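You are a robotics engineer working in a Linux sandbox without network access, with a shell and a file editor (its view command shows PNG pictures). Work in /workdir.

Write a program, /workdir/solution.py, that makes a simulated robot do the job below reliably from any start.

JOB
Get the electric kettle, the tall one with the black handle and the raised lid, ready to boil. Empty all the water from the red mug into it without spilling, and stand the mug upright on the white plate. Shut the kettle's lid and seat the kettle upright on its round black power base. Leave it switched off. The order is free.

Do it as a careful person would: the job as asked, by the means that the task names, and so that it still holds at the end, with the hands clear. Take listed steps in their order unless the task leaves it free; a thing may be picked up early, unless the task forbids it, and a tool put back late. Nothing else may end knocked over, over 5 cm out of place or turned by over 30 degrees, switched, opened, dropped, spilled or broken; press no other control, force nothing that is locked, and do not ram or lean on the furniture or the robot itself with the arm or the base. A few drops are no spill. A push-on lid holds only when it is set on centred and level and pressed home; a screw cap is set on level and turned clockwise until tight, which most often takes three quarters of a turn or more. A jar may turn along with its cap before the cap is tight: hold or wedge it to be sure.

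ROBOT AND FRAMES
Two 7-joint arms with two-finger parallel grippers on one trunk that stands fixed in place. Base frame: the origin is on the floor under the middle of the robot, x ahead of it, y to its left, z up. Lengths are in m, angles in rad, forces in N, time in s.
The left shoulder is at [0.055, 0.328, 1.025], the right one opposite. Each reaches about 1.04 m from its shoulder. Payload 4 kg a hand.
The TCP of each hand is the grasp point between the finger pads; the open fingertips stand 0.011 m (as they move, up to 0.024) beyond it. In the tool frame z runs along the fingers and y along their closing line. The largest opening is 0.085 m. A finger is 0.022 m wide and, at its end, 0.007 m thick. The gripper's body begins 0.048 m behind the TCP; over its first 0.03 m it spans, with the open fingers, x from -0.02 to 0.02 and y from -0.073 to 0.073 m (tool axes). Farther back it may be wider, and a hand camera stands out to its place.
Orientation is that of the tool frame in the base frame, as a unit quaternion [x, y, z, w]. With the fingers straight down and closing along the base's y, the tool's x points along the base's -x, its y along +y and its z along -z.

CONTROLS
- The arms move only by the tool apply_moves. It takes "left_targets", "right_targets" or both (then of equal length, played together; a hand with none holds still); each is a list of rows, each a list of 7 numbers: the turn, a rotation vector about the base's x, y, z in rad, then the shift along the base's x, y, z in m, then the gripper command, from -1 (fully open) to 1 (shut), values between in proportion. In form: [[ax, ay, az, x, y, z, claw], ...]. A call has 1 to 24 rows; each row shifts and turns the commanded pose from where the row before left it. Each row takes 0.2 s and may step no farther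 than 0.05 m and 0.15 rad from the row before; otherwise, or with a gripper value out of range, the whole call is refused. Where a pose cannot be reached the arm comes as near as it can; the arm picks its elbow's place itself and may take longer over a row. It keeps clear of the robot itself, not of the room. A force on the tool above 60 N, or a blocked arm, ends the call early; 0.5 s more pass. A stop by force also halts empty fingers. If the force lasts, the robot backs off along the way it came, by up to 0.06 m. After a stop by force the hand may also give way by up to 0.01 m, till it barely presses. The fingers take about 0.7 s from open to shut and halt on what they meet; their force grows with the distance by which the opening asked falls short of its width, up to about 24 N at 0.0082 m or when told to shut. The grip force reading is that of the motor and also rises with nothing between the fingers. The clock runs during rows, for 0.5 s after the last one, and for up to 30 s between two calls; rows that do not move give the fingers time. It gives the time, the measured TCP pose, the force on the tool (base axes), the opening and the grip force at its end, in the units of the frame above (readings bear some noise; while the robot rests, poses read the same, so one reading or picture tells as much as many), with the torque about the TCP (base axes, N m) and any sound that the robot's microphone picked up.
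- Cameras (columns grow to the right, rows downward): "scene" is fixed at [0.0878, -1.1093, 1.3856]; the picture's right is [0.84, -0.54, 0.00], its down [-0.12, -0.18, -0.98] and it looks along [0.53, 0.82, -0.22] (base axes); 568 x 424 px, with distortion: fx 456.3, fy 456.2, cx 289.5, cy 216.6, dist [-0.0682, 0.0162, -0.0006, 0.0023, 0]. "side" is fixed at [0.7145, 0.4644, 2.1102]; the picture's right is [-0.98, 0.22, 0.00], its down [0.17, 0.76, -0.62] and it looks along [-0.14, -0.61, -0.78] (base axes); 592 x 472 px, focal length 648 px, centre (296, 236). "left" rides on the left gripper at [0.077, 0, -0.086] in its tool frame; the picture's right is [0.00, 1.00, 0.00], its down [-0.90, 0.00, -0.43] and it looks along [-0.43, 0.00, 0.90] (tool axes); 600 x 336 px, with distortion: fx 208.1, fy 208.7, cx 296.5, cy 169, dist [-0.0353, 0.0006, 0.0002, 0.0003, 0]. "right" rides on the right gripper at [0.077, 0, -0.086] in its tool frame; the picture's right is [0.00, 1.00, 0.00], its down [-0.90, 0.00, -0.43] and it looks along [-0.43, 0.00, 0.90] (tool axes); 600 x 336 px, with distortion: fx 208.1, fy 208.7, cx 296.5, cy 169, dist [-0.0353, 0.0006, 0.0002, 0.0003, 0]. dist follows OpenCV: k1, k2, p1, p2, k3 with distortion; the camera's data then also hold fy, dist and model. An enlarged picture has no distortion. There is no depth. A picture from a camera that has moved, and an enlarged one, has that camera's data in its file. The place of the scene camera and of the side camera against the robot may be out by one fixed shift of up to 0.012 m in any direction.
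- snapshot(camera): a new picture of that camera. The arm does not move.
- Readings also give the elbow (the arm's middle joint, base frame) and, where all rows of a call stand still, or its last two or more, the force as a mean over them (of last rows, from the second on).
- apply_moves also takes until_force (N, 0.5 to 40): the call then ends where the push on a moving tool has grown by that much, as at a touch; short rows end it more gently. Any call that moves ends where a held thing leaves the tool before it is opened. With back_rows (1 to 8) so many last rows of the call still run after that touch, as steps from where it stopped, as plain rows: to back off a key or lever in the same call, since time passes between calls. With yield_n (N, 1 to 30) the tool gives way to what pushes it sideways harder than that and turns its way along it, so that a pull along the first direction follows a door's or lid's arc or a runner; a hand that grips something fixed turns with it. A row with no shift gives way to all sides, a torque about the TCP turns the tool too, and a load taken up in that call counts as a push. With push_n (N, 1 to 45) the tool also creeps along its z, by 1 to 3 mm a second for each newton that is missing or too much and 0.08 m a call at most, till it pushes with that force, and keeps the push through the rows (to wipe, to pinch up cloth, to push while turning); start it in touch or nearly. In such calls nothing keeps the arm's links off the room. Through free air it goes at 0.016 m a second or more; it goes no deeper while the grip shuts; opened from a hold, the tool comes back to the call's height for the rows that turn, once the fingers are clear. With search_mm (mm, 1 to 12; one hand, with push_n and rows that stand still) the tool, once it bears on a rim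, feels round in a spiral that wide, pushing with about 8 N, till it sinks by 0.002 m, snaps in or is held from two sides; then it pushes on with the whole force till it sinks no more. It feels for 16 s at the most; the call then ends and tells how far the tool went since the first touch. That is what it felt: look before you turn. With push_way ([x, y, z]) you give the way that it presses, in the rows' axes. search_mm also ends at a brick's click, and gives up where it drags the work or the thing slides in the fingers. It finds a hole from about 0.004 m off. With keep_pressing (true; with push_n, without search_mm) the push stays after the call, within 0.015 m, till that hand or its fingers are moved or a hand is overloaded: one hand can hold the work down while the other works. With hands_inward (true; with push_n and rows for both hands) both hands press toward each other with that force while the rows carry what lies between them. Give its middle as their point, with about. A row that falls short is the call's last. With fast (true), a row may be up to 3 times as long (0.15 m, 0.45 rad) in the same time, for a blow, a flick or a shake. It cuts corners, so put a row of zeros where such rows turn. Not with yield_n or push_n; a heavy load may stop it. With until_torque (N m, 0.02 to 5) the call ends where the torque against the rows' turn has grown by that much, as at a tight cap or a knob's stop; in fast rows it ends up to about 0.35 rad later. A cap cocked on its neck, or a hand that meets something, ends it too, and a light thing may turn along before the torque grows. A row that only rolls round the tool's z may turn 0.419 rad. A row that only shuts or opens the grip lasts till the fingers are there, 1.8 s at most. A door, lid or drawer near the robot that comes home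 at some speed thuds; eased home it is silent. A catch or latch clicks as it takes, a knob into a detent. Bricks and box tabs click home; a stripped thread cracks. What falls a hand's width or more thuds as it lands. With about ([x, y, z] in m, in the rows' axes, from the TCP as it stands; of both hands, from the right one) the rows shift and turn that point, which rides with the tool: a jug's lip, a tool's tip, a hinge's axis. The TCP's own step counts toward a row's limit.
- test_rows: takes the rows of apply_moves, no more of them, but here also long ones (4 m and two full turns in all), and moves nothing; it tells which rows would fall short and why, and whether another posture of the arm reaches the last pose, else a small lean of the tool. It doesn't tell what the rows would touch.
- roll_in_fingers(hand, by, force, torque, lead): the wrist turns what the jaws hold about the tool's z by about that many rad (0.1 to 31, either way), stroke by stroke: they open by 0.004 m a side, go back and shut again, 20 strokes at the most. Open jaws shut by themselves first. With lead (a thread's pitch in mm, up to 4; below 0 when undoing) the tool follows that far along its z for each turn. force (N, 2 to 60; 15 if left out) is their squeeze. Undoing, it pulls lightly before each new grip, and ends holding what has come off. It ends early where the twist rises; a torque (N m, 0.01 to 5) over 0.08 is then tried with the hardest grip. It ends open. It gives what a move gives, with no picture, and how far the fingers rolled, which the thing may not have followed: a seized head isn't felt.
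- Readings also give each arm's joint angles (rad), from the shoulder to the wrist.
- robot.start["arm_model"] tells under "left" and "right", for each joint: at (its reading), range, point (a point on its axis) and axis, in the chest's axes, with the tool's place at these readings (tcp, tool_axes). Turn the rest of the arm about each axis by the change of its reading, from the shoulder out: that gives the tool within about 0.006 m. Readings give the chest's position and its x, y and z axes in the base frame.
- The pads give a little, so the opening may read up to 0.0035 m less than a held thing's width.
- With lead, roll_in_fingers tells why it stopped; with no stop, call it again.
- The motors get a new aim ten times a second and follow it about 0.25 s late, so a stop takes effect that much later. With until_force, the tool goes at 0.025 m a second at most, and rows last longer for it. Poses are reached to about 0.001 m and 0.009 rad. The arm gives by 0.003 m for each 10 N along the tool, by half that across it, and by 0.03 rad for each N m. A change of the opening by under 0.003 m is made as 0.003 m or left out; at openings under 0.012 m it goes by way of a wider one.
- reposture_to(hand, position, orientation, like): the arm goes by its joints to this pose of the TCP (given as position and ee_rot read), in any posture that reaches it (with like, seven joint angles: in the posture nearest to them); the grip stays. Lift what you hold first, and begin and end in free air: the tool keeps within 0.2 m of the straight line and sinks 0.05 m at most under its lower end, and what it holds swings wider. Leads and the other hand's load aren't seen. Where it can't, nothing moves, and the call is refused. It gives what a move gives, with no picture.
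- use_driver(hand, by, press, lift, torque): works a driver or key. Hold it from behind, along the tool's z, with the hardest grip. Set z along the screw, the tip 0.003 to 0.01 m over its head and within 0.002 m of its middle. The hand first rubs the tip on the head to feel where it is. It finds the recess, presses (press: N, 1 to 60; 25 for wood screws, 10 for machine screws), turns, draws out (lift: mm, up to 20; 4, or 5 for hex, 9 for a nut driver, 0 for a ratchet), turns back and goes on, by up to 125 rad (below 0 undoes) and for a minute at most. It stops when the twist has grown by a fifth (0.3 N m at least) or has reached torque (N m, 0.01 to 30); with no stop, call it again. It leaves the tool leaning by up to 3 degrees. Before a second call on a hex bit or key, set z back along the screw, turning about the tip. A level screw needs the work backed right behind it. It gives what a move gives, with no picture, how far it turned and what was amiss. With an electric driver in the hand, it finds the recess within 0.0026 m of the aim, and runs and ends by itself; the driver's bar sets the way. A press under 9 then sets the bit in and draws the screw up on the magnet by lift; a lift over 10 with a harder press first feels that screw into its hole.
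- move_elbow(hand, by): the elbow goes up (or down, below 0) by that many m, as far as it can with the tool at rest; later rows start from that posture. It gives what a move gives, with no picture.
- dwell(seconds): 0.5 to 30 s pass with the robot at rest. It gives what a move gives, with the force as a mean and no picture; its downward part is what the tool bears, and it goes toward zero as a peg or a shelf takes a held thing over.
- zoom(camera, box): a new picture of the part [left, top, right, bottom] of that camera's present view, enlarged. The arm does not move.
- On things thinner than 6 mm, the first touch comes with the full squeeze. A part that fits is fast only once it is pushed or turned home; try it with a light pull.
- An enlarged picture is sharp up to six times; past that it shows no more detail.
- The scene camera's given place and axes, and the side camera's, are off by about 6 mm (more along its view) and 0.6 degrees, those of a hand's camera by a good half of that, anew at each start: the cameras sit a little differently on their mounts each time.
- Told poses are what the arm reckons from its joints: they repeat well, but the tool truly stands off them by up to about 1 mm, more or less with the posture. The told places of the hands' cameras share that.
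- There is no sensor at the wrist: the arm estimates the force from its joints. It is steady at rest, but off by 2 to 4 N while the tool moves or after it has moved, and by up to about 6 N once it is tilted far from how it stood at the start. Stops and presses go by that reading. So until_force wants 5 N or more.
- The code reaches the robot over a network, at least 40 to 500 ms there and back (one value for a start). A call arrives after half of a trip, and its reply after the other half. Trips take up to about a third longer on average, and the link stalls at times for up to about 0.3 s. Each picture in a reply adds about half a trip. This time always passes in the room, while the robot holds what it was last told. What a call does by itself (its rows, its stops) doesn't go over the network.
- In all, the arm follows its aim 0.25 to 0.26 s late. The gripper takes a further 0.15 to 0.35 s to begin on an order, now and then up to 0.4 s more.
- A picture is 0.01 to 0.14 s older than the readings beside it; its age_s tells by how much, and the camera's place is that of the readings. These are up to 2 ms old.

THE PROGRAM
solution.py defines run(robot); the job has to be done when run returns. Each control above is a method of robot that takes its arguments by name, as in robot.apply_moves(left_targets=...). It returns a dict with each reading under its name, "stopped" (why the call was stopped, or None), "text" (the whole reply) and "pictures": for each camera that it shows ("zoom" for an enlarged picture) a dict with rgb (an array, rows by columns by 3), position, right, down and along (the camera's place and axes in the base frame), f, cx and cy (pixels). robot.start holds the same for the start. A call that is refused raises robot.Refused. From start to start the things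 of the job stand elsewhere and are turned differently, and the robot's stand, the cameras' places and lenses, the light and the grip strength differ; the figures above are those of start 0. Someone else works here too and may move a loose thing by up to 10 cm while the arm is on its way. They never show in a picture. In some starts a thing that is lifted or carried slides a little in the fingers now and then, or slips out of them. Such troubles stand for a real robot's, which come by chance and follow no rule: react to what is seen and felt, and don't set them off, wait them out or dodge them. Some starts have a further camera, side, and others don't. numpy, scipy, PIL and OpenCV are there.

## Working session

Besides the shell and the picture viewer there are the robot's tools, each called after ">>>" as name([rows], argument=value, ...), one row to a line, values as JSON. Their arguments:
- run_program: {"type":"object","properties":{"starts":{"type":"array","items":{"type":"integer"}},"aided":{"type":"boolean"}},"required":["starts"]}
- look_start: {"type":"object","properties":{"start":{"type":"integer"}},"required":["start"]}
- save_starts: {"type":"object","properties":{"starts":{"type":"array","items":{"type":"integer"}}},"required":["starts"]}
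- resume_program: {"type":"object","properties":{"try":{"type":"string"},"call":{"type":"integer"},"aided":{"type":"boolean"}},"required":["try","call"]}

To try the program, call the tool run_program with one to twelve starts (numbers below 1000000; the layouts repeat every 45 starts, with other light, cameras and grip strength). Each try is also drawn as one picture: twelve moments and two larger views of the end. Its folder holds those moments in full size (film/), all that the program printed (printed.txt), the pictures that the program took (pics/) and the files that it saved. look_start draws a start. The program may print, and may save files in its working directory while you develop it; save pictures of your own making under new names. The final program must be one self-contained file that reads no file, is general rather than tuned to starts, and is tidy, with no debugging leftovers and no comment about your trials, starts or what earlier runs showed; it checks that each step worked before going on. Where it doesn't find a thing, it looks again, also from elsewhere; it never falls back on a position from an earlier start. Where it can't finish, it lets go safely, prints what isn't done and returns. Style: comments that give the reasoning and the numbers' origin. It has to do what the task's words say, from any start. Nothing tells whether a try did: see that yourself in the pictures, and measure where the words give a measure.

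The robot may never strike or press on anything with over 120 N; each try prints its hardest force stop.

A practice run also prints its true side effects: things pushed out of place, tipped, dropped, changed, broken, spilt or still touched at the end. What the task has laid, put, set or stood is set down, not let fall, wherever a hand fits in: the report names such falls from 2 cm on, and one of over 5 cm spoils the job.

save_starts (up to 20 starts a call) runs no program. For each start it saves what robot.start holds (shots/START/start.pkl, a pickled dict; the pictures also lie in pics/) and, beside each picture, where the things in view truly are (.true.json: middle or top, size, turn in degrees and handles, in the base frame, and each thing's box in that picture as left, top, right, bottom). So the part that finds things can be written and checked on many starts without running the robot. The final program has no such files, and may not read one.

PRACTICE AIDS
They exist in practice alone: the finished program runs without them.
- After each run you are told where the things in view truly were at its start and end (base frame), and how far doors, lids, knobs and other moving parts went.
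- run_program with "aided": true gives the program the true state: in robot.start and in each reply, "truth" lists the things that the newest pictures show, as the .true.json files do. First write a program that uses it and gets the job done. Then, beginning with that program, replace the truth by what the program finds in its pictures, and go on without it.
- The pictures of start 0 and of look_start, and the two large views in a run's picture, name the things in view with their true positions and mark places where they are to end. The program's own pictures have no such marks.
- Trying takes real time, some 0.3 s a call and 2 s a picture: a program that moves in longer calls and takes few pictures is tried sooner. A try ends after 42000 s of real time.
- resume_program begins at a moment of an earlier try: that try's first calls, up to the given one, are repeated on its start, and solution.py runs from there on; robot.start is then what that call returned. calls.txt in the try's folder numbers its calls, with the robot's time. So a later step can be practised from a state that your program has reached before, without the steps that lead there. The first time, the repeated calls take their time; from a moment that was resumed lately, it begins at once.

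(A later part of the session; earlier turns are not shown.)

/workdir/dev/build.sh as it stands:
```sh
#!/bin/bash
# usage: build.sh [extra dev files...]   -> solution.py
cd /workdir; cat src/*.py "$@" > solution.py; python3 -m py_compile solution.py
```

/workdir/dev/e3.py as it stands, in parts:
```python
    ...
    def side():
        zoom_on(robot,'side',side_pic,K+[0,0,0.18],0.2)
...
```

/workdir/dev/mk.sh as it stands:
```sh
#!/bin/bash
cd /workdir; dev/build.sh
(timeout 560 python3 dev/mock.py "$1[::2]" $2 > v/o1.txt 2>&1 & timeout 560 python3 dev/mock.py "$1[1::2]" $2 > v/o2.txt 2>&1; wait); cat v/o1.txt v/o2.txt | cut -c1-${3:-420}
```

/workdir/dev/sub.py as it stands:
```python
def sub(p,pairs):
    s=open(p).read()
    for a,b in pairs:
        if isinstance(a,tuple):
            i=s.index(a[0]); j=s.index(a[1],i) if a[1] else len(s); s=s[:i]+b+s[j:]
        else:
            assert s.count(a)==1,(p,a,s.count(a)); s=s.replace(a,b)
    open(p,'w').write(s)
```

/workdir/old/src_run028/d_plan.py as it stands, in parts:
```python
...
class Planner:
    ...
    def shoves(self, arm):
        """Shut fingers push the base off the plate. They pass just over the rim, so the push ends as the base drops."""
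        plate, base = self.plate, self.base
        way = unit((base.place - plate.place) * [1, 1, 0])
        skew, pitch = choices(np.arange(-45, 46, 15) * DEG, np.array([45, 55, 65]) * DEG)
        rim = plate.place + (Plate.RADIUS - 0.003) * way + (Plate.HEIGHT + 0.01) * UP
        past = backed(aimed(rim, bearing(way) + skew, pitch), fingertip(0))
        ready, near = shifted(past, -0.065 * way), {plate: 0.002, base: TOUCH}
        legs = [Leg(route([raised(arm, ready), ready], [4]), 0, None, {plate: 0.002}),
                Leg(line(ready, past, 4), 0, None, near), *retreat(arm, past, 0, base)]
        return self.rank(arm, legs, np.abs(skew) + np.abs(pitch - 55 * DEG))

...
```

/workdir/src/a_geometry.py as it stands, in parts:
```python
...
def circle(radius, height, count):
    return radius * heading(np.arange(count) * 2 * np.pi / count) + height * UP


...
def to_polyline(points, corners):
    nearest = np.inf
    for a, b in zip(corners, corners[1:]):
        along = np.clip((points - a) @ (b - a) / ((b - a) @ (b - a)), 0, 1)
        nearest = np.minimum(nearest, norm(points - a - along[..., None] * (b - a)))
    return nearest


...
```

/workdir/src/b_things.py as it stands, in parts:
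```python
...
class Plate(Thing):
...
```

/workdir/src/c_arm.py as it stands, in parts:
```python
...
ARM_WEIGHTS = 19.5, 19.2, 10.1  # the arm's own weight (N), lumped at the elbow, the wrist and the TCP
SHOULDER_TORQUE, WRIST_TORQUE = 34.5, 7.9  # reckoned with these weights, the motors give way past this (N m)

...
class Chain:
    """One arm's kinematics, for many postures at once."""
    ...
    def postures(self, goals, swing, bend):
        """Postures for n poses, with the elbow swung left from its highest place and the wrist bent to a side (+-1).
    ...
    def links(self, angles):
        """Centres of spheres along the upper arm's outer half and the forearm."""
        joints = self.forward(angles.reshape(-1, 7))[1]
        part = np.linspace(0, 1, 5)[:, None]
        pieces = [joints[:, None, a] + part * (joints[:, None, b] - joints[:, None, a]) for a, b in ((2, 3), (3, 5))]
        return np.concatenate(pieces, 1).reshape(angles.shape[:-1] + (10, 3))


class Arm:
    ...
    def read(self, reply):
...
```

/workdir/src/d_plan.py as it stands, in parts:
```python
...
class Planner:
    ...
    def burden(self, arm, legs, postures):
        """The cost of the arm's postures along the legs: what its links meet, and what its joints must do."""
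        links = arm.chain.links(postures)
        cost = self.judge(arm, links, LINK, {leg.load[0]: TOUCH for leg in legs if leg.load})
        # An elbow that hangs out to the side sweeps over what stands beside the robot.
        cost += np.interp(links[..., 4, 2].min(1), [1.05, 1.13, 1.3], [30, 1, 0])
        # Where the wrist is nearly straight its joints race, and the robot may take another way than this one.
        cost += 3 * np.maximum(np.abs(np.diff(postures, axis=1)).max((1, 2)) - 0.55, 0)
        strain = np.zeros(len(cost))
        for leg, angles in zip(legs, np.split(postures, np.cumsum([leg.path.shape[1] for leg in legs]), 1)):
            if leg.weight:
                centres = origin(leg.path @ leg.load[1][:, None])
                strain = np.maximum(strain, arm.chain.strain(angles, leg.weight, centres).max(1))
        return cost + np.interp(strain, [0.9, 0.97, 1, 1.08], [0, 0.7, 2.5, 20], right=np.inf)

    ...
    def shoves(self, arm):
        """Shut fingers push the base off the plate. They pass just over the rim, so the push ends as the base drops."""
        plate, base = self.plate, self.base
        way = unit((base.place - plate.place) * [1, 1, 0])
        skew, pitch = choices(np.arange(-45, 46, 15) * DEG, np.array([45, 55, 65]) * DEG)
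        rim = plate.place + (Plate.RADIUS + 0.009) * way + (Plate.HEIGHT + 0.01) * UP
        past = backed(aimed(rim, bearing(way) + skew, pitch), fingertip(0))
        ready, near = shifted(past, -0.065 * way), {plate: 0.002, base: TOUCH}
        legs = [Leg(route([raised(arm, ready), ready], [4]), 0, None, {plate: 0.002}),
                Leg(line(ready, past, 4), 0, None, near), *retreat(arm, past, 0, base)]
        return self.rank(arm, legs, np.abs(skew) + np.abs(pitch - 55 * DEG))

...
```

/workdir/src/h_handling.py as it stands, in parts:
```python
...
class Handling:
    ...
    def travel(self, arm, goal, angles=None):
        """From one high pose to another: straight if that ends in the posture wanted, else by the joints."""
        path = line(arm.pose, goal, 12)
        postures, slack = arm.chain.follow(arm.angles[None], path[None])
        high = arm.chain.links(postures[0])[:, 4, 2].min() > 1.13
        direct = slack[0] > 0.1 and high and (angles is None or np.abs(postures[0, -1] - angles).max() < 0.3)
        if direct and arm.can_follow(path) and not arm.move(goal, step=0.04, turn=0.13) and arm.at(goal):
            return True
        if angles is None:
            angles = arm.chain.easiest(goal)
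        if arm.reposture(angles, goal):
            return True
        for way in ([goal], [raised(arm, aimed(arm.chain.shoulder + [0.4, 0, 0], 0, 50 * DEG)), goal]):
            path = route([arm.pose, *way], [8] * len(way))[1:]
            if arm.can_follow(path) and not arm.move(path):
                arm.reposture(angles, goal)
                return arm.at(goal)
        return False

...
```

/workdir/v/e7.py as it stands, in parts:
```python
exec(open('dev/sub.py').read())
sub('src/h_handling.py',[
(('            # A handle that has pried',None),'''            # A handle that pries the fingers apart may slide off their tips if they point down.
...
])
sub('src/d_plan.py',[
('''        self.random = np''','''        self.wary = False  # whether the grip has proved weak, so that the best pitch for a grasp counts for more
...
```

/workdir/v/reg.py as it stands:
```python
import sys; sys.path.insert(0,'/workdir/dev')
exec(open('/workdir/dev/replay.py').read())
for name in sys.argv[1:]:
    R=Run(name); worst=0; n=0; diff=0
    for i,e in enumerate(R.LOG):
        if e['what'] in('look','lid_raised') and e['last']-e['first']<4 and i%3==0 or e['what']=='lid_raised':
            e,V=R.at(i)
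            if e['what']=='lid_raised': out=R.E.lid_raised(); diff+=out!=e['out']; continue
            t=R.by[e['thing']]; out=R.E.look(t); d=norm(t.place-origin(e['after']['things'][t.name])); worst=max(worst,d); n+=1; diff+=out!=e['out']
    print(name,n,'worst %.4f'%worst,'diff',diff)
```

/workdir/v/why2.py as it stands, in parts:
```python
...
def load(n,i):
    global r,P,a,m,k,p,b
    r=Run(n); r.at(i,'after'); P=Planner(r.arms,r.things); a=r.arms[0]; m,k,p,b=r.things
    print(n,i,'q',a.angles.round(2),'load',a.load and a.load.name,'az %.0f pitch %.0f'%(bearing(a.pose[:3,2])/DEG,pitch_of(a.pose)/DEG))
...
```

View /workdir/v/a.png

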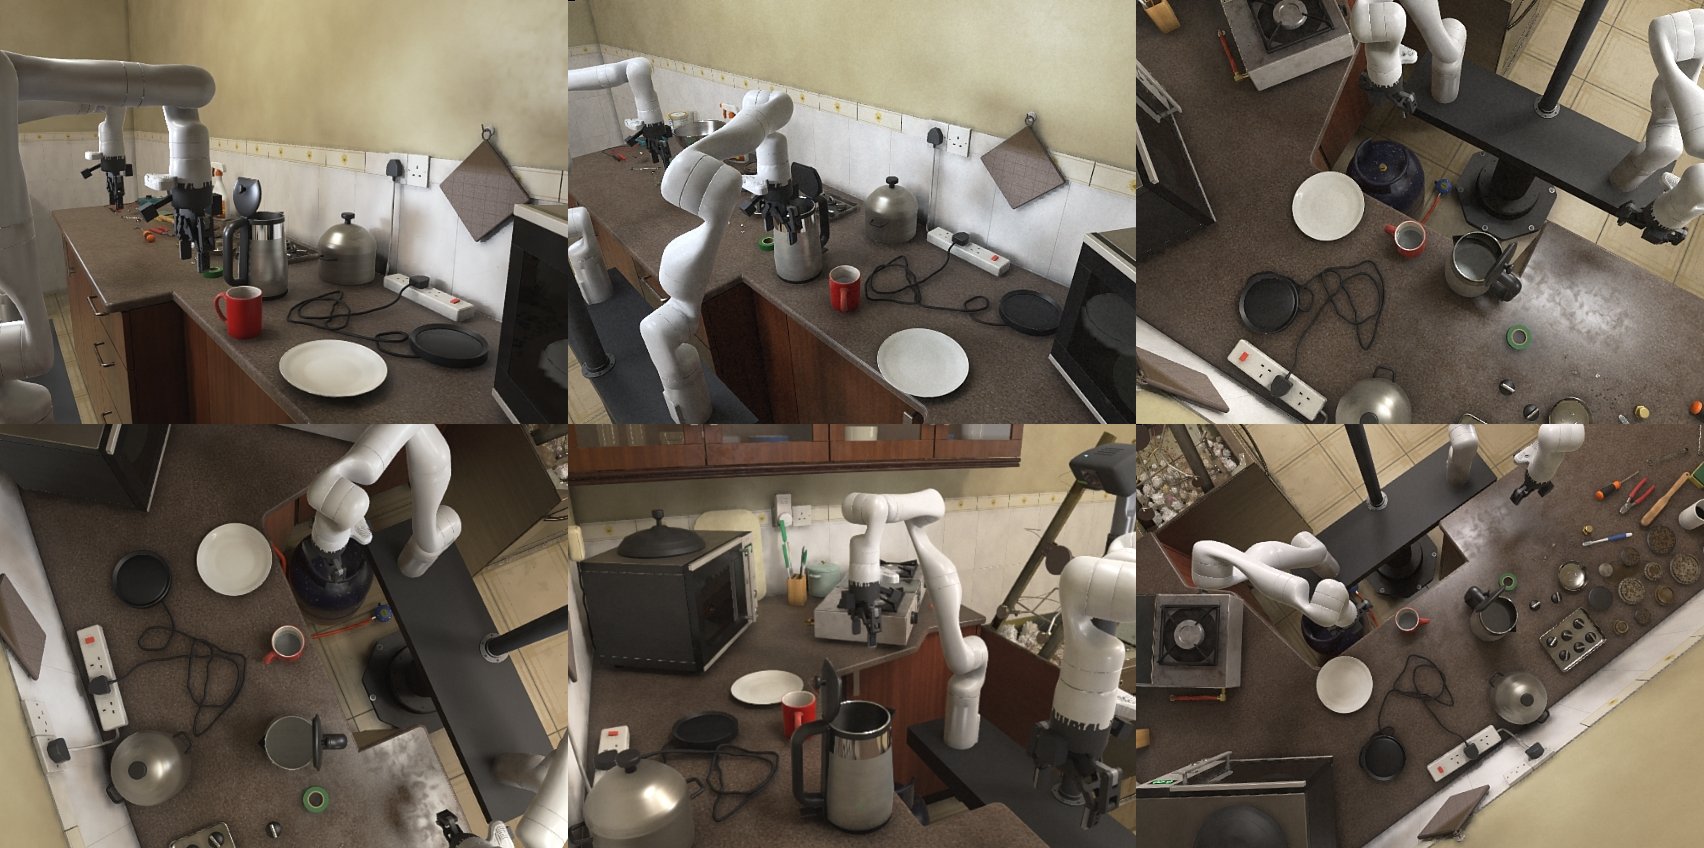

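View /workdir/runs/030_start8/film/08_508s.png

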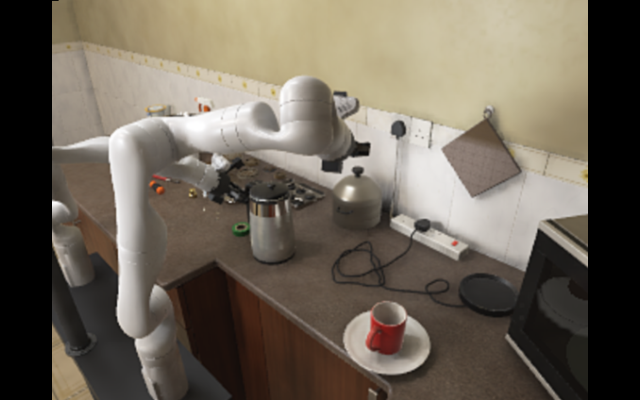

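```bash
cd /workdir && cat > v/mast.py <<'E'
import pickle,numpy as np,cv2
np.set_printoptions(precision=3,suppress=True)
# foot pixel in the 568x424 tiles
for s,(u,v),(u2,v2) in ((5,(1549-1136,105),(1594-1136,0)),(12,(490,648-424),(568,617-424)),(33,(1378-1136,497-424),(1358-1136,0))):
    st=pickle.load(open(f'shots/{s}/start.pkl','rb')); p=st['pictures']['scene']; h,w=p['rgb'].shape[:2]
    def ray(u,v):
        u*=w/568; v*=h/424
        return np.array(p['along'])+(u-p['cx'])/p['f']*np.array(p['right'])+(v-p['cy'])/p['f']*np.array(p['down'])
    o=np.array(p['position']); d=ray(u,v); t=-o[1]/d[1]; d2=ray(u2,v2); t2=-o[1]/d2[1]
    print(s,'on y=0:',o+t*d,o+t2*d2, [ (o+(z-o[2])/d[2]*d) for z in (0.72,0.74,0.76)], st['chest position'])
E
python3 v/mast.py
cat > v/mast2.py <<'E'
import pickle,sys,glob,numpy as np,os
exec(open('src/a_geometry.py').read()+open('src/b_things.py').read()+open('src/c_arm.py').read())
st=pickle.load(open('shots/8/start.pkl','rb'))
ch={s:Chain(st,s) for s in ('left','right')}
for r in sorted(glob.glob('runs/02[4-9]*')+glob.glob('runs/03*')):
    if not os.path.exists(r+'/log.pkl'): continue
    L,V=pickle.load(open(r+'/log.pkl','rb'))
    o=[]
    for s in ch:
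        q=np.array([e['after']['arms'][s][1] for e in L]); k=ch[s].links(q)
        o.append(np.hypot(k[...,0]+0.01,k[...,1]).min())
    lean=sum('leant' in l or 'body' in l for l in open(r+'/out.txt'))
    if min(o)<0.2 or lean: print(r,np.round(o,3),lean)
E
python3 v/mast2.py
```

```text
5 on y=0: [0.156 0.    1.123] [0.265 0.    1.601] [array([-0.105, -0.015,  0.72 ]), array([-0.092, -0.014,  0.74 ]), array([-0.079, -0.013,  0.76 ])] [-0.0, -0.0003, 1.0249]
12 on y=0: [ 5.545  0.    14.337] [0.055 0.    1.341] [array([-0.044, -0.003,  0.72 ]), array([-0.035, -0.003,  0.74 ]), array([-0.027, -0.003,  0.76 ])] [0.0001, -0.0001, 1.0248]
33 on y=0: [0.005 0.    0.884] [0.009 0.    1.329] [array([-0.065,  0.027,  0.72 ]), array([-0.056,  0.024,  0.74 ]), array([-0.048,  0.02 ,  0.76 ])] [-0.0001, -0.0, 1.0248]
runs/024_start0 [0.394 0.149] 0
runs/024_start2 [0.473 0.039] 0
runs/024_start28 [0.356 0.076] 0
runs/024_start34 [0.259 0.138] 0
runs/024_start36 [0.466 0.131] 0
runs/024_start5 [0.394 0.085] 0
runs/024_start8 [0.304 0.184] 0
runs/025_start14 [0.394 0.194] 0
runs/025_start15 [0.394 0.119] 0
runs/025_start18 [0.057 0.076] 0
runs/025_start25 [0.394 0.134] 0
runs/025_start26 [0.394 0.099] 0
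runs/025_start36 [0.391 0.131] 0
runs/025_start37 [0.252 0.141] 0
runs/025_start39 [0.467 0.116] 0
runs/025_start41 [0.467 0.085] 0
runs/025_start7 [0.153 0.115] 0
runs/025_start8 [0.305 0.196] 0
runs/026_start1 [0.356 0.185] 0
runs/026_start13 [0.254 0.141] 0
runs/026_start15 [0.252 0.108] 0
runs/026_start18 [0.056 0.049] 0
runs/026_start23 [0.146 0.235] 0
runs/026_start37 [0.393 0.11 ] 0
runs/026_start39 [0.467 0.09 ] 0
runs/026_start42 [0.371 0.069] 0
runs/026_start44 [0.116 0.179] 0
runs/026_start9 [0.149 0.205] 0
runs/027_start501 [0.059 0.124] 0
runs/027_start601 [0.473 0.146] 0
runs/027_start647 [0.395 0.082] 0
runs/027_start697 [0.393 0.079] 0
runs/027_start744 [0.096 0.285] 0
runs/027_start842 [0.394 0.178] 0
runs/027_start888 [0.387 0.073] 0
runs/027_start935 [0.474 0.186] 0
runs/028_start1080 [0.473 0.177] 0
runs/028_start1127 [0.473 0.148] 0
runs/028_start1174 [0.351 0.086] 0
runs/028_start1220 [0.382 0.082] 0
runs/028_start1268 [0.333 0.176] 0
runs/028_start1315 [0.086 0.072] 0
runs/028_start1371 [0.254 0.164] 0
runs/028_start1423 [0.087 0.147] 0
runs/029_start1371 [0.395 0.154] 0
runs/030_start14 [0.394 0.193] 0
runs/030_start15 [0.393 0.128] 0
runs/030_start28 [0.085 0.149] 0
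runs/030_start36 [0.466 0.129] 0
runs/030_start37 [0.394 0.145] 0
runs/030_start4 [0.26  0.163] 0
runs/030_start5 [0.395 0.139] 0
runs/030_start8 [0.07  0.153] 5
runs/030_start842 [0.394 0.178] 0
```

```bash
cd /workdir && cat > v/mast2.py <<'E'
import pickle,sys,glob,numpy as np,os
exec(open('src/a_geometry.py').read()+open('src/b_things.py').read()+open('src/c_arm.py').read())
np.set_printoptions(precision=3,suppress=True,linewidth=200)
st=pickle.load(open('shots/8/start.pkl','rb'))
ch={s:Chain(st,s) for s in ('left','right')}
for r in sorted(glob.glob('runs/02[4-9]*')+glob.glob('runs/03*')):
    if not os.path.exists(r+'/log.pkl'): continue
    L,V=pickle.load(open(r+'/log.pkl','rb'))
    lean=sum('leant' in l or 'body' in l for l in open(r+'/out.txt'))
    for s in ch:
        q=np.array([e['after']['arms'][s][1] for e in L]); k=ch[s].links(q)
        d=np.hypot(k[...,0]+0.06,k[...,1]); i=np.unravel_index(d.argmin(),d.shape)
        if d.min()<0.13: print(r,s,'%.3f'%d.min(),k[i],'link',i[1],'#',i[0],L[i[0]]['what'],L[i[0]]['thing'],lean)
E
python3 v/mast2.py
python3 - <<'E'
import cv2,glob,numpy as np
ims=[]
for f in sorted(glob.glob('/workdir/shots/*/pics/*scene.png')+glob.glob('/workdir/shots/*/pics/*side.png'))[:48]:
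    im=cv2.resize(cv2.imread(f),(240,180)); cv2.putText(im,f.split('/')[3]+f[-8:-4],(2,14),0,0.5,(0,255,255),1); ims.append(im)
cv2.imwrite('/workdir/v/a.png',np.vstack([np.hstack(ims[i:i+8]) for i in range(0,48,8)]))
E
```

```text
runs/024_start2 right 0.088 [0.028 0.006 1.172] link 3 # 69 look kettle 0
runs/024_start28 right 0.125 [ 0.063 -0.022  1.312] link 4 # 58 look mug 0
runs/025_start18 left 0.104 [0.042 0.022 1.312] link 4 # 48 look kettle 0
runs/025_start18 right 0.126 [ 0.057 -0.047  1.336] link 4 # 50 look mug 0
runs/025_start41 right 0.129 [ 0.059 -0.049  1.339] link 4 # 38 look mug 0
runs/026_start18 left 0.103 [0.041 0.022 1.311] link 4 # 51 look kettle 0
runs/026_start18 right 0.099 [0.039 0.002 1.283] link 4 # 33 look mug 0
runs/026_start39 right 0.099 [-0.017 -0.089  1.362] link 4 # 38 look mug 0
runs/026_start42 right 0.106 [ 0.029 -0.057  1.344] link 4 # 20 look mug 0
runs/027_start501 left 0.103 [0.036 0.036 1.325] link 4 # 66 look kettle 0
runs/027_start697 right 0.119 [ 0.043 -0.059  1.347] link 4 # 33 look mug 0
runs/027_start888 right 0.114 [ 0.036 -0.063  1.349] link 4 # 68 look mug 0
runs/028_start1174 right 0.100 [-0.024 -0.094  1.363] link 4 # 34 look mug 0
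runs/028_start1315 right 0.122 [ 0.062 -0.001  1.288] link 4 # 34 look mug 0
runs/030_start8 left 0.097 [0.011 0.067 1.35 ] link 4 # 86 look kettle 5
```

View /workdir/v/a.png

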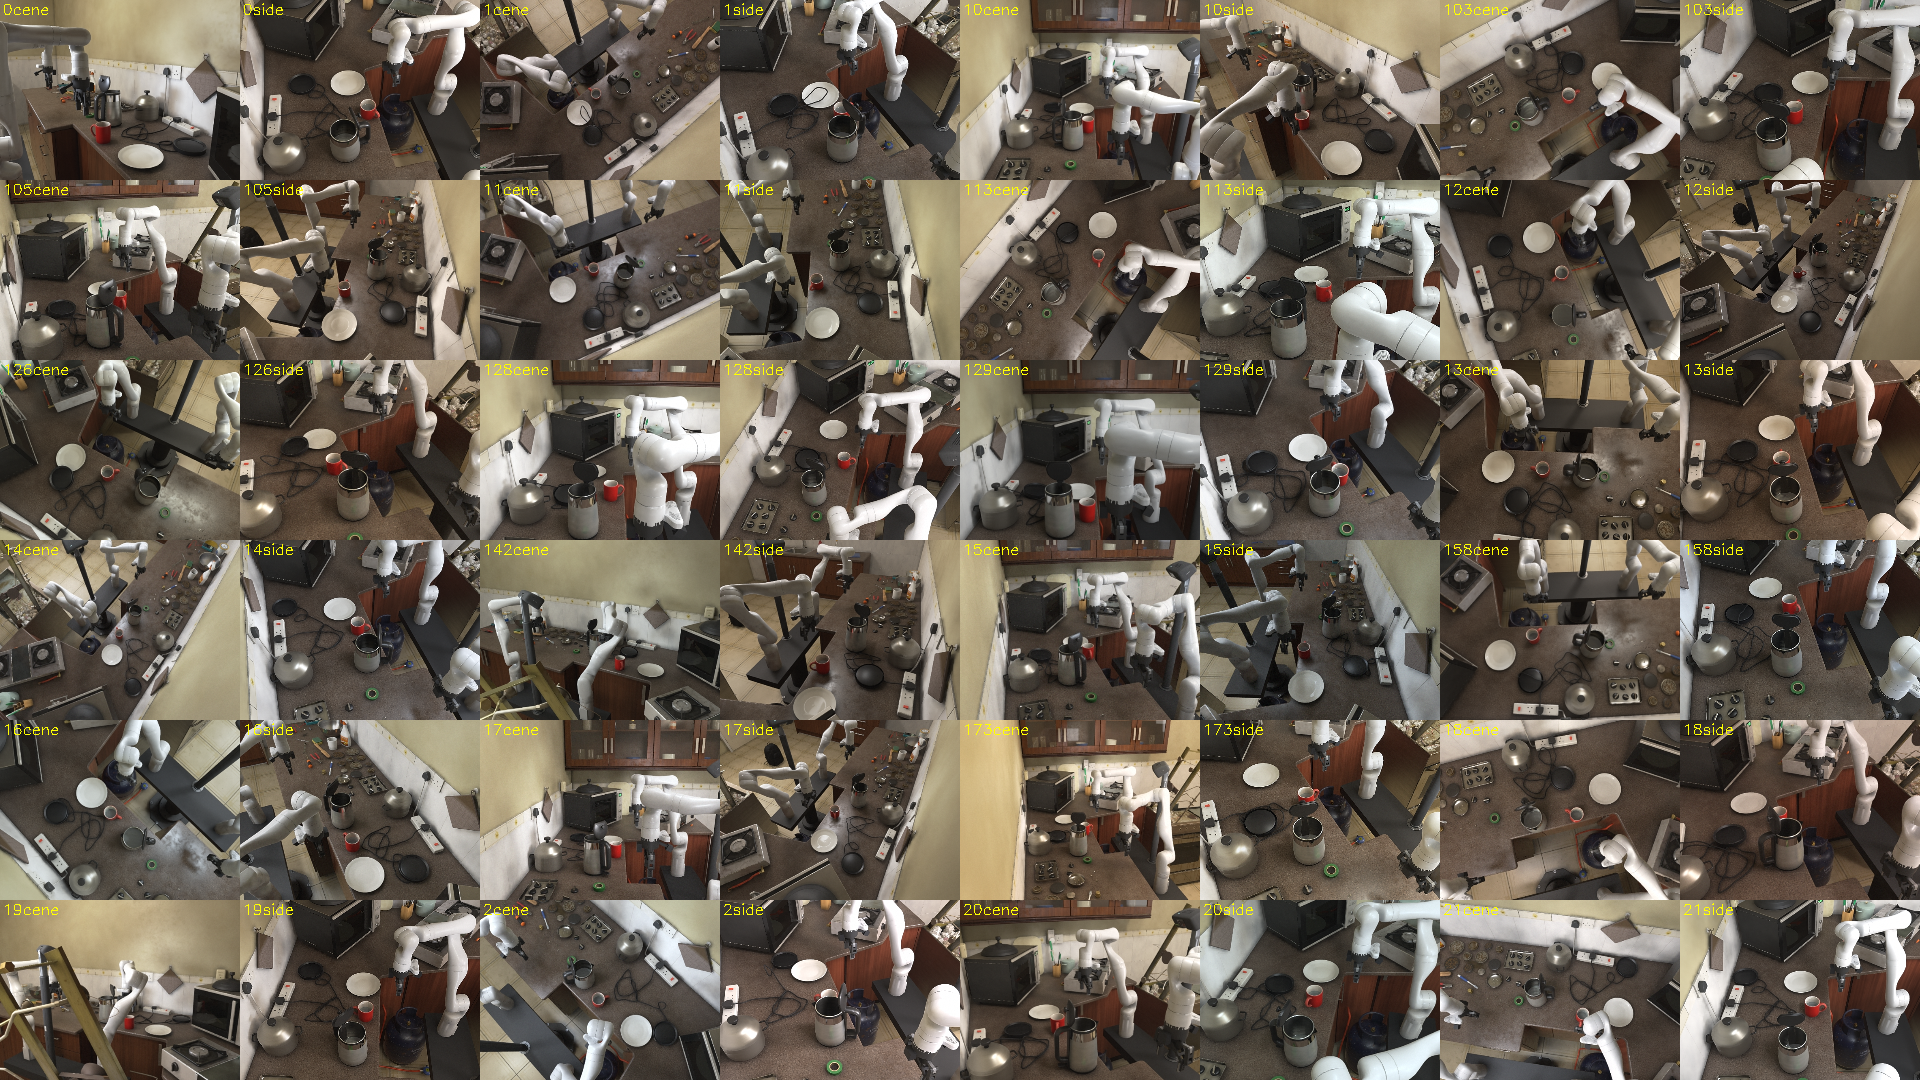

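```bash
cd /workdir && cat > v/mast.py <<'E'
import pickle,numpy as np,cv2
ims=[]
for s in (15,20,142,173,19,10):
    st=pickle.load(open(f'shots/{s}/start.pkl','rb')); p=st['pictures']['scene']; im=p['rgb'][...,::-1].copy(); h,w=im.shape[:2]
    K=np.array([[p['f'],0,p['cx']],[0,p.get('fy',p['f']),p['cy']],[0,0,1]])
    R=np.array([p['right'],p['down'],p['along']],float); o=np.array(p['position'])
    def pr(P):
        c=(np.array(P,float)-o)@R.T
        return cv2.projectPoints(c.reshape(-1,3),np.zeros(3),np.zeros(3),K,np.array(p.get('dist',[0]*5),float))[0].reshape(-1,2)
    k=2; im=cv2.resize(im,None,fx=k,fy=k)
    for x,col in ((-0.05,(0,0,255)),(0.0,(0,255,0)),(0.05,(255,255,0))):
        for z in np.arange(1.0,1.61,0.1):
            u,v=(pr([x,0,z])[0]*k).astype(int); cv2.circle(im,(int(u),int(v)),3,col,-1)
            if x==0: cv2.putText(im,'%.1f'%z,(int(u)+5,int(v)),0,0.5,col,1)
    u,v=(pr([0,0,1.35])[0]*k).astype(int); im=cv2.copyMakeBorder(im,400,400,400,400,0); ims.append(im[v+150:v+650,u+200:u+600])
cv2.imwrite('v/a.png',np.vstack([np.hstack(ims[:3]),np.hstack(ims[3:])]))
E
python3 v/mast.py
```

```text
(no output)
```

View /workdir/v/a.png

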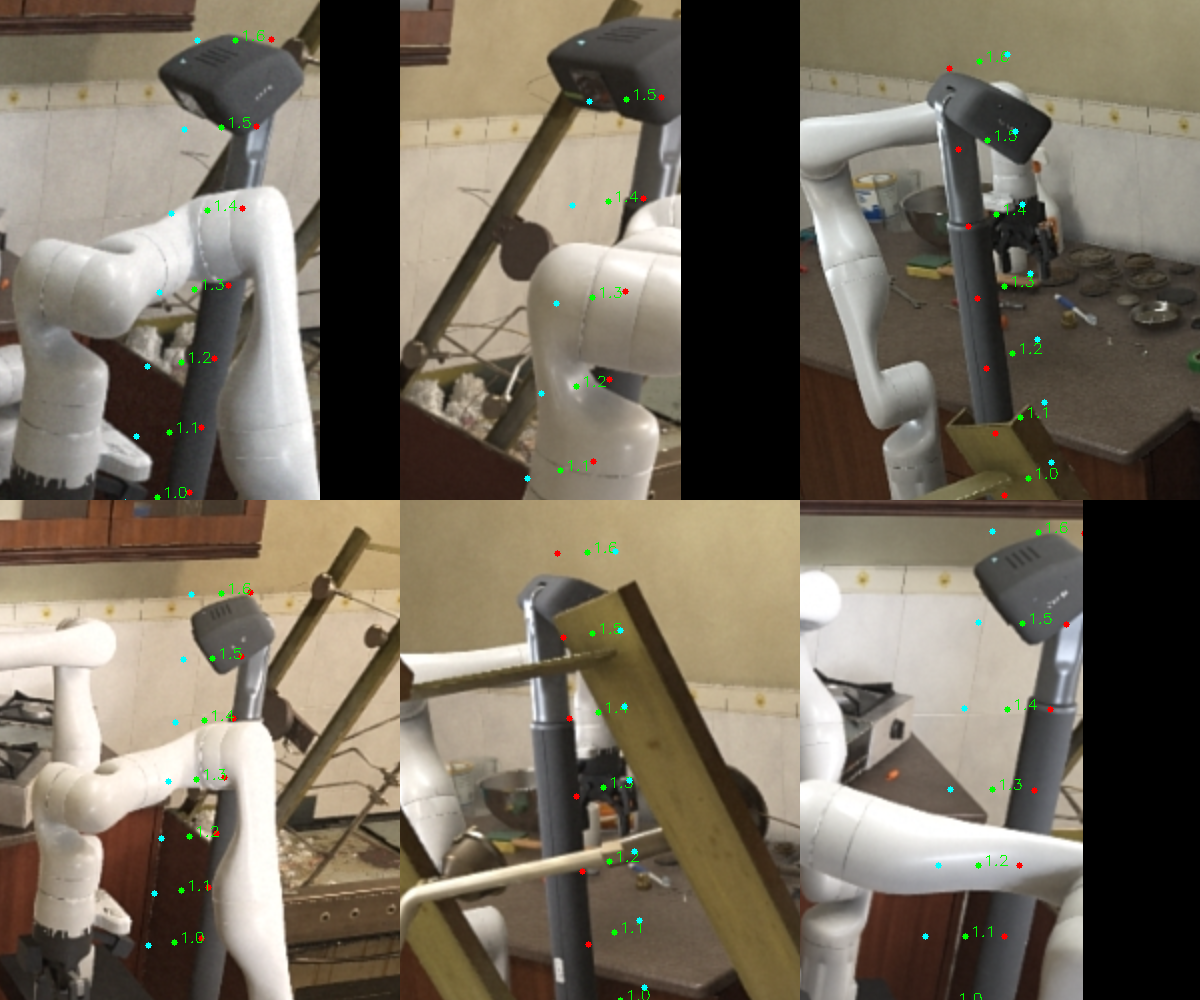

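```bash
cd /workdir && python3 - <<'E'
exec(open('dev/sub.py').read())
sub('src/c_arm.py',[("""SHOULDER_TORQUE, WRIST_TORQUE = 34.5, 7.9""","""MAST = np.array([[-0.055, 0, 0.75], [-0.055, 0, 1.53], [0.03, 0, 1.53]])  # between the shoulders, with its head
SHOULDER_TORQUE, WRIST_TORQUE = 34.5, 7.9""")])
sub('src/d_plan.py',[("""        # Where the wrist is nearly straight its joints race""","""        # The mast is 0.027 m in radius, and the elbow's housing stands out by up to 0.08 m.
        cost += np.interp(to_polyline(links, MAST).min((1, 2)), [0.09, 0.11, 0.14], [30, 2, 0])
        # Where the wrist is nearly straight its joints race"""),
("(Plate.RADIUS + 0.009) * way","(Plate.RADIUS - 0.003) * way")])
sub('src/h_handling.py',[("""        high = arm.chain.links(postures[0])[:, 4, 2].min() > 1.13
        direct = slack[0] > 0.1 and high and""","""        links = arm.chain.links(postures[0])
        free = links[:, 4, 2].min() > 1.13 and to_polyline(links, MAST).min() > 0.11
        direct = slack[0] > 0.1 and free and""")])
E
dev/mk.sh "range(0,23)" "" 260
```

```text
 0 ok  m126 k-170 t387+60 rep6 d0.80 tq0.88 ez1.27 r:ket -170>109 r:mug 126>-49 c2.0 g0.7 g1.1 c0.9 c0.2 c1.8 g0.7  
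 2 ok  m-28 k153 t305+16 rep4 d0.68 tq0.83 ez1.28 c1.6 g1.1 g3.2 c0.7 c0.2 c3.2 g2.3  
 4 ok  m-84 k23 t377+35 rep4 d0.73 tq0.94 ez1.19 r:mug -84>-50 c2.5 g1.6 g1.4 c1.1 c0.2 l:ket 23>79 c1.2 g0.3  
 6 ok  m-6 k19 t380+35 rep4 d0.76 tq0.97 ez1.30 r:mug -6>-50 c2.9 g1.6 g1.8 c1.2 c0.2 l:ket 19>80 c2.1 g1.6  
 8 ok  m-138 k5 t489+67 rep6 d0.86 tq1.02 ez1.14 r:mug -138>-49 c4.9 g2.2 g- RETRY(no way found to carry it on) c3.1 g2.8 c2.0 c0.6 l:ket 5>70 r:ket 70>-180 c3.0 g1.8  
10 ok  m25 k13 t377+33 rep3 d0.75 tq0.96 ez1.30 r:mug 25>-50 c1.5 g0.5 g1.3 c2.4 c0.2 l:ket 13>80 c1.7 g1.1  
12 ok  m15 k159 t338+37 rep5 d0.77 tq0.86 ez1.27 r:mug 15>-49 c2.1 g1.1 g1.0 c0.6 c0.2 c2.1 g1.3  
14 ok  m147 k159 t378+67 rep4 d0.90 tq1.07 ez1.18 r:mug 147>-49 c2.4 g1.3 g0.9 c0.6 c0.2 r:ket 159>140 c6.2 g5.0  
16 ok  m108 k124 t336+37 rep4 d0.76 tq0.91 ez1.26 r:mug 108>-49 c2.0 g1.0 g1.2 c0.9 c0.2 c2.7 g1.5  
18 ok  m49 k9 t381+34 rep5 d0.78 tq0.93 ez1.27 r:mug 49>-49 c2.6 g1.8 g0.5 l:ket 9>90 c1.2 c0.2 c1.8 g0.9  
20 ok  m70 k-7 t291+11 rep2 d0.71 tq0.95 ez1.31 c1.3 g0.9 g0.8 c1.3 c0.2 c1.8 g1.2  
22 ok  m78 k78 t336+18 rep4 d0.84 tq1.00 ez1.26 r:mug 78>-49 c1.4 g0.5 g0.5 c1.5 c0.2 c2.6 g1.4  
 1 ok  m-165 k-167 t326+40 rep3 d0.65 tq0.79 ez1.34 r:mug -165>-50 c3.2 g1.7 g1.8 c0.6 c0.2 c1.5 g0.3  
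 3 ok  m-19 k162 t301+19 rep4 d0.71 tq0.90 ez1.31 c2.9 g1.6 g1.3 c0.6 c0.2 c1.2 g0.2  
 5 ok  m-86 k80 t364+52 rep3 d0.88 tq1.03 ez1.21 r:mug -86>-50 c1.0 g0.1 g0.4 c1.4 c0.2 r:ket 80>179 c3.0 g2.3  
 7 ok  m-141 k73 t322+36 rep2 d0.67 tq0.92 ez1.33 r:mug -141>-49 c2.5 g0.2 g1.3 c1.4 c0.2 c0.2 g0.0  
 9 ok  m3 k-105 t381+61 rep6 d0.74 tq0.95 ez1.35 l:ket -105>-180 r:mug 3>-50 c2.7 g1.5 g0.7 c0.5 c0.2 c1.1 g0.7  
11 ok  m-121 k113 t335+19 rep5 d0.77 tq0.89 ez1.27 r:mug -121>-50 c1.4 g0.6 g1.2 c1.0 c0.2 c1.3 g0.6  
13 ok  m-95 k-94 t365+43 rep4 d0.65 tq0.90 ez1.25 r:ket -94>-30 r:mug -95>179 c2.7 g1.7 g3.8 c1.2 c0.2 c1.3 g1.0  
15 ok  m89 k123 t339+39 rep4 d0.70 tq0.80 ez1.31 r:mug 89>-50 c2.5 g0.8 g1.7 c0.9 c0.2 c1.4 g0.2  
17 ok  m-62 k140 t325+28 rep2 d0.80 tq0.92 ez1.26 c2.6 g2.0 g1.3 c0.8 c0.2 r:ket 140>180 c1.0 g0.8  
19 ok  m-5 k-45 t333+40 rep2 d0.87 tq1.04 ez1.26 r:mug -5>-180 c2.9 g1.5 g2.6 c0.8 c0.2 c2.2 g1.5  
21 ok  m175 k-83 t324+36 rep2 d0.88 tq1.03 ez1.18 r:ket -83>-29 c3.2 g1.5 g1.7 c1.1 c0.2 c2.7 g1.9  
```

```bash
cd /workdir && dev/mk.sh "range(23,45)" "" 260
```

```text
23 ok  m129 k-106 t377+73 rep4 d0.75 tq0.81 ez1.25 l:ket -106>-180 r:mug 129>179 c3.8 g2.5 g1.3 c0.5 c0.2 c0.9 g0.5  
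25 ok  m88 k-88 t294+31 rep3 d0.74 tq0.90 ez1.35 c3.6 g1.6 g7.7 c0.5 c0.2 c2.0 g0.9  
27 ok  m102 k172 t338+33 rep4 d0.67 tq0.85 ez1.35 r:mug 102>-49 c2.0 g1.5 g1.6 c0.6 c0.2 c0.7 g0.2  
29 ok  m65 k-15 t302+23 rep5 d0.76 tq0.92 ez1.23 c2.2 g1.8 g1.0 c1.3 c0.2 c2.6 g1.2  
31 ok  m-13 k-96 t407+40 rep3 d0.84 tq0.92 ez1.22 r:ket -96>-30 r:mug -13>-180 c2.6 g1.4 g0.8 c1.2 c0.4 r:ket -30>-70 c1.5 g0.7  
33 ok  m50 k-173 t338+44 rep3 d0.76 tq0.81 ez1.30 r:mug 50>-49 c3.2 g1.7 g1.9 c0.3 c0.5 c1.0 g0.3  
35 ok  m34 k88 t322+28 rep3 d0.79 tq0.87 ez1.28 r:mug 34>-50 c1.8 g0.4 g1.5 c1.1 c0.3 c2.1 g0.8  
37 ok  m94 k96 t434+54 rep5 d0.84 tq1.00 ez1.18 c2.1 g0.9 r:ket 59>20 c1.8 g1.7 g2.3 c1.8 c0.2 r:ket 20>140 c3.2 g2.0  
24 ok  m103 k29 t390+41 rep4 d0.79 tq0.89 ez1.30 r:mug 103>-49 c1.5 g0.6 g2.1 c1.1 c0.2 l:ket 29>79 c2.1 g0.7  
26 ok  m42 k-87 t299+26 rep4 d0.73 tq0.90 ez1.30 c3.6 g2.1 g7.1 c0.6 c0.2 c1.8 g0.6  
28 ok  m19 k74 t382+35 rep4 d0.86 tq1.06 ez1.26 r:mug 19>-49 c1.3 g0.4 g0.5 c0.6 c0.3 l:ket 74>139 c2.5 g2.1  
30 ok  m-99 k-9 t382+21 rep5 d0.83 tq1.04 ez1.22 r:mug -99>179 c2.0 g1.3 g0.5 r:ket -9>-89 c0.4 c0.4 c1.9 g1.0  
32 ok  m-89 k-174 t323+22 rep3 d0.75 tq0.79 ez1.27 r:mug -89>-50 c2.5 g2.2 g0.9 c0.6 c0.4 c1.7 g0.4  
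34 ok  m-15 k138 t335+27 rep3 d0.88 tq1.05 ez1.26 l:mug -15>-50 c1.3 g0.7 g0.9 c0.6 c0.4 c2.5 g1.6  
36 ok  m131 k-119 t348+29 rep5 d0.78 tq0.90 ez1.23 r:ket -119>-29 c2.8 g1.7 g1.8 c1.2 c0.4 c2.1 g1.0  
38 ok  m-174 k-101 t376+65 rep3 d0.66 tq0.79 ez1.26 l:ket -101>-180 r:mug -174>-49 c1.8 g1.4 g0.9 c0.5 c0.2 c0.8 g0.2  
40 ok  m-82 k-24 t340+22 rep3 d0.83 tq1.03 ez1.24 r:mug -82>-180 c2.1 g2.3 g0.7 c1.3 c0.2 c3.1 g1.5  
42 ok  m-162 k39 t372+65 rep3 d0.74 tq0.91 ez1.21 r:mug -162>-50 c2.2 g0.5 g0.8 c0.8 c0.2 l:ket 39>79 c1.4 g0.6  
44 ok  m-89 k46 t384+32 rep5 d0.76 tq0.96 ez1.23 r:mug -89>-50 c1.5 g0.5 g1.3 c0.9 c0.2 l:ket 46>80 c1.7 g1.2  
```

```bash
cd /workdir && dev/mk.sh "[39,41,43,81]" "" 260; python3 v/reg.py 027_start985 | tail -8; dev/build.sh dev/wrap.py; cp -r src old/src_run031
```

```text
39 BAD m-89 k-89 t970+326 rep11 d0.70 tq0.00 ez1.20 r:ket -89>-10 r:ket -10>-120 r:ket -120>-9 r:ket -9>-119 r:ket -119>-9 c- RETRY(no way found for the arm) r:ket -9>-120 r:ket -120>-9 r:ket -9>-120 r:ket -120>-9 r:ket -9>-120 c- RETRY(no way found for the ar
43 ok  m8 k166 t325+32 rep4 d0.81 tq0.91 ez1.27 r:mug 8>-49 c2.1 g1.1 g1.2 c0.6 c0.2 c2.0 g0.4  
41 ok  m19 k-180 t372+46 rep4 d0.88 tq1.06 ez1.25 r:ket -180>109 r:mug 19>-50 c1.9 g0.6 g0.7 c0.8 c0.4 c3.2 g2.4  
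81 ok  m131 k-119 t348+20 rep5 d0.79 tq0.94 ez1.22 r:ket -119>-30 c2.8 g1.6 g1.6 c1.2 c0.4 c2.2 g1.2  
027_start985 30 worst 0.0004 diff 0
```

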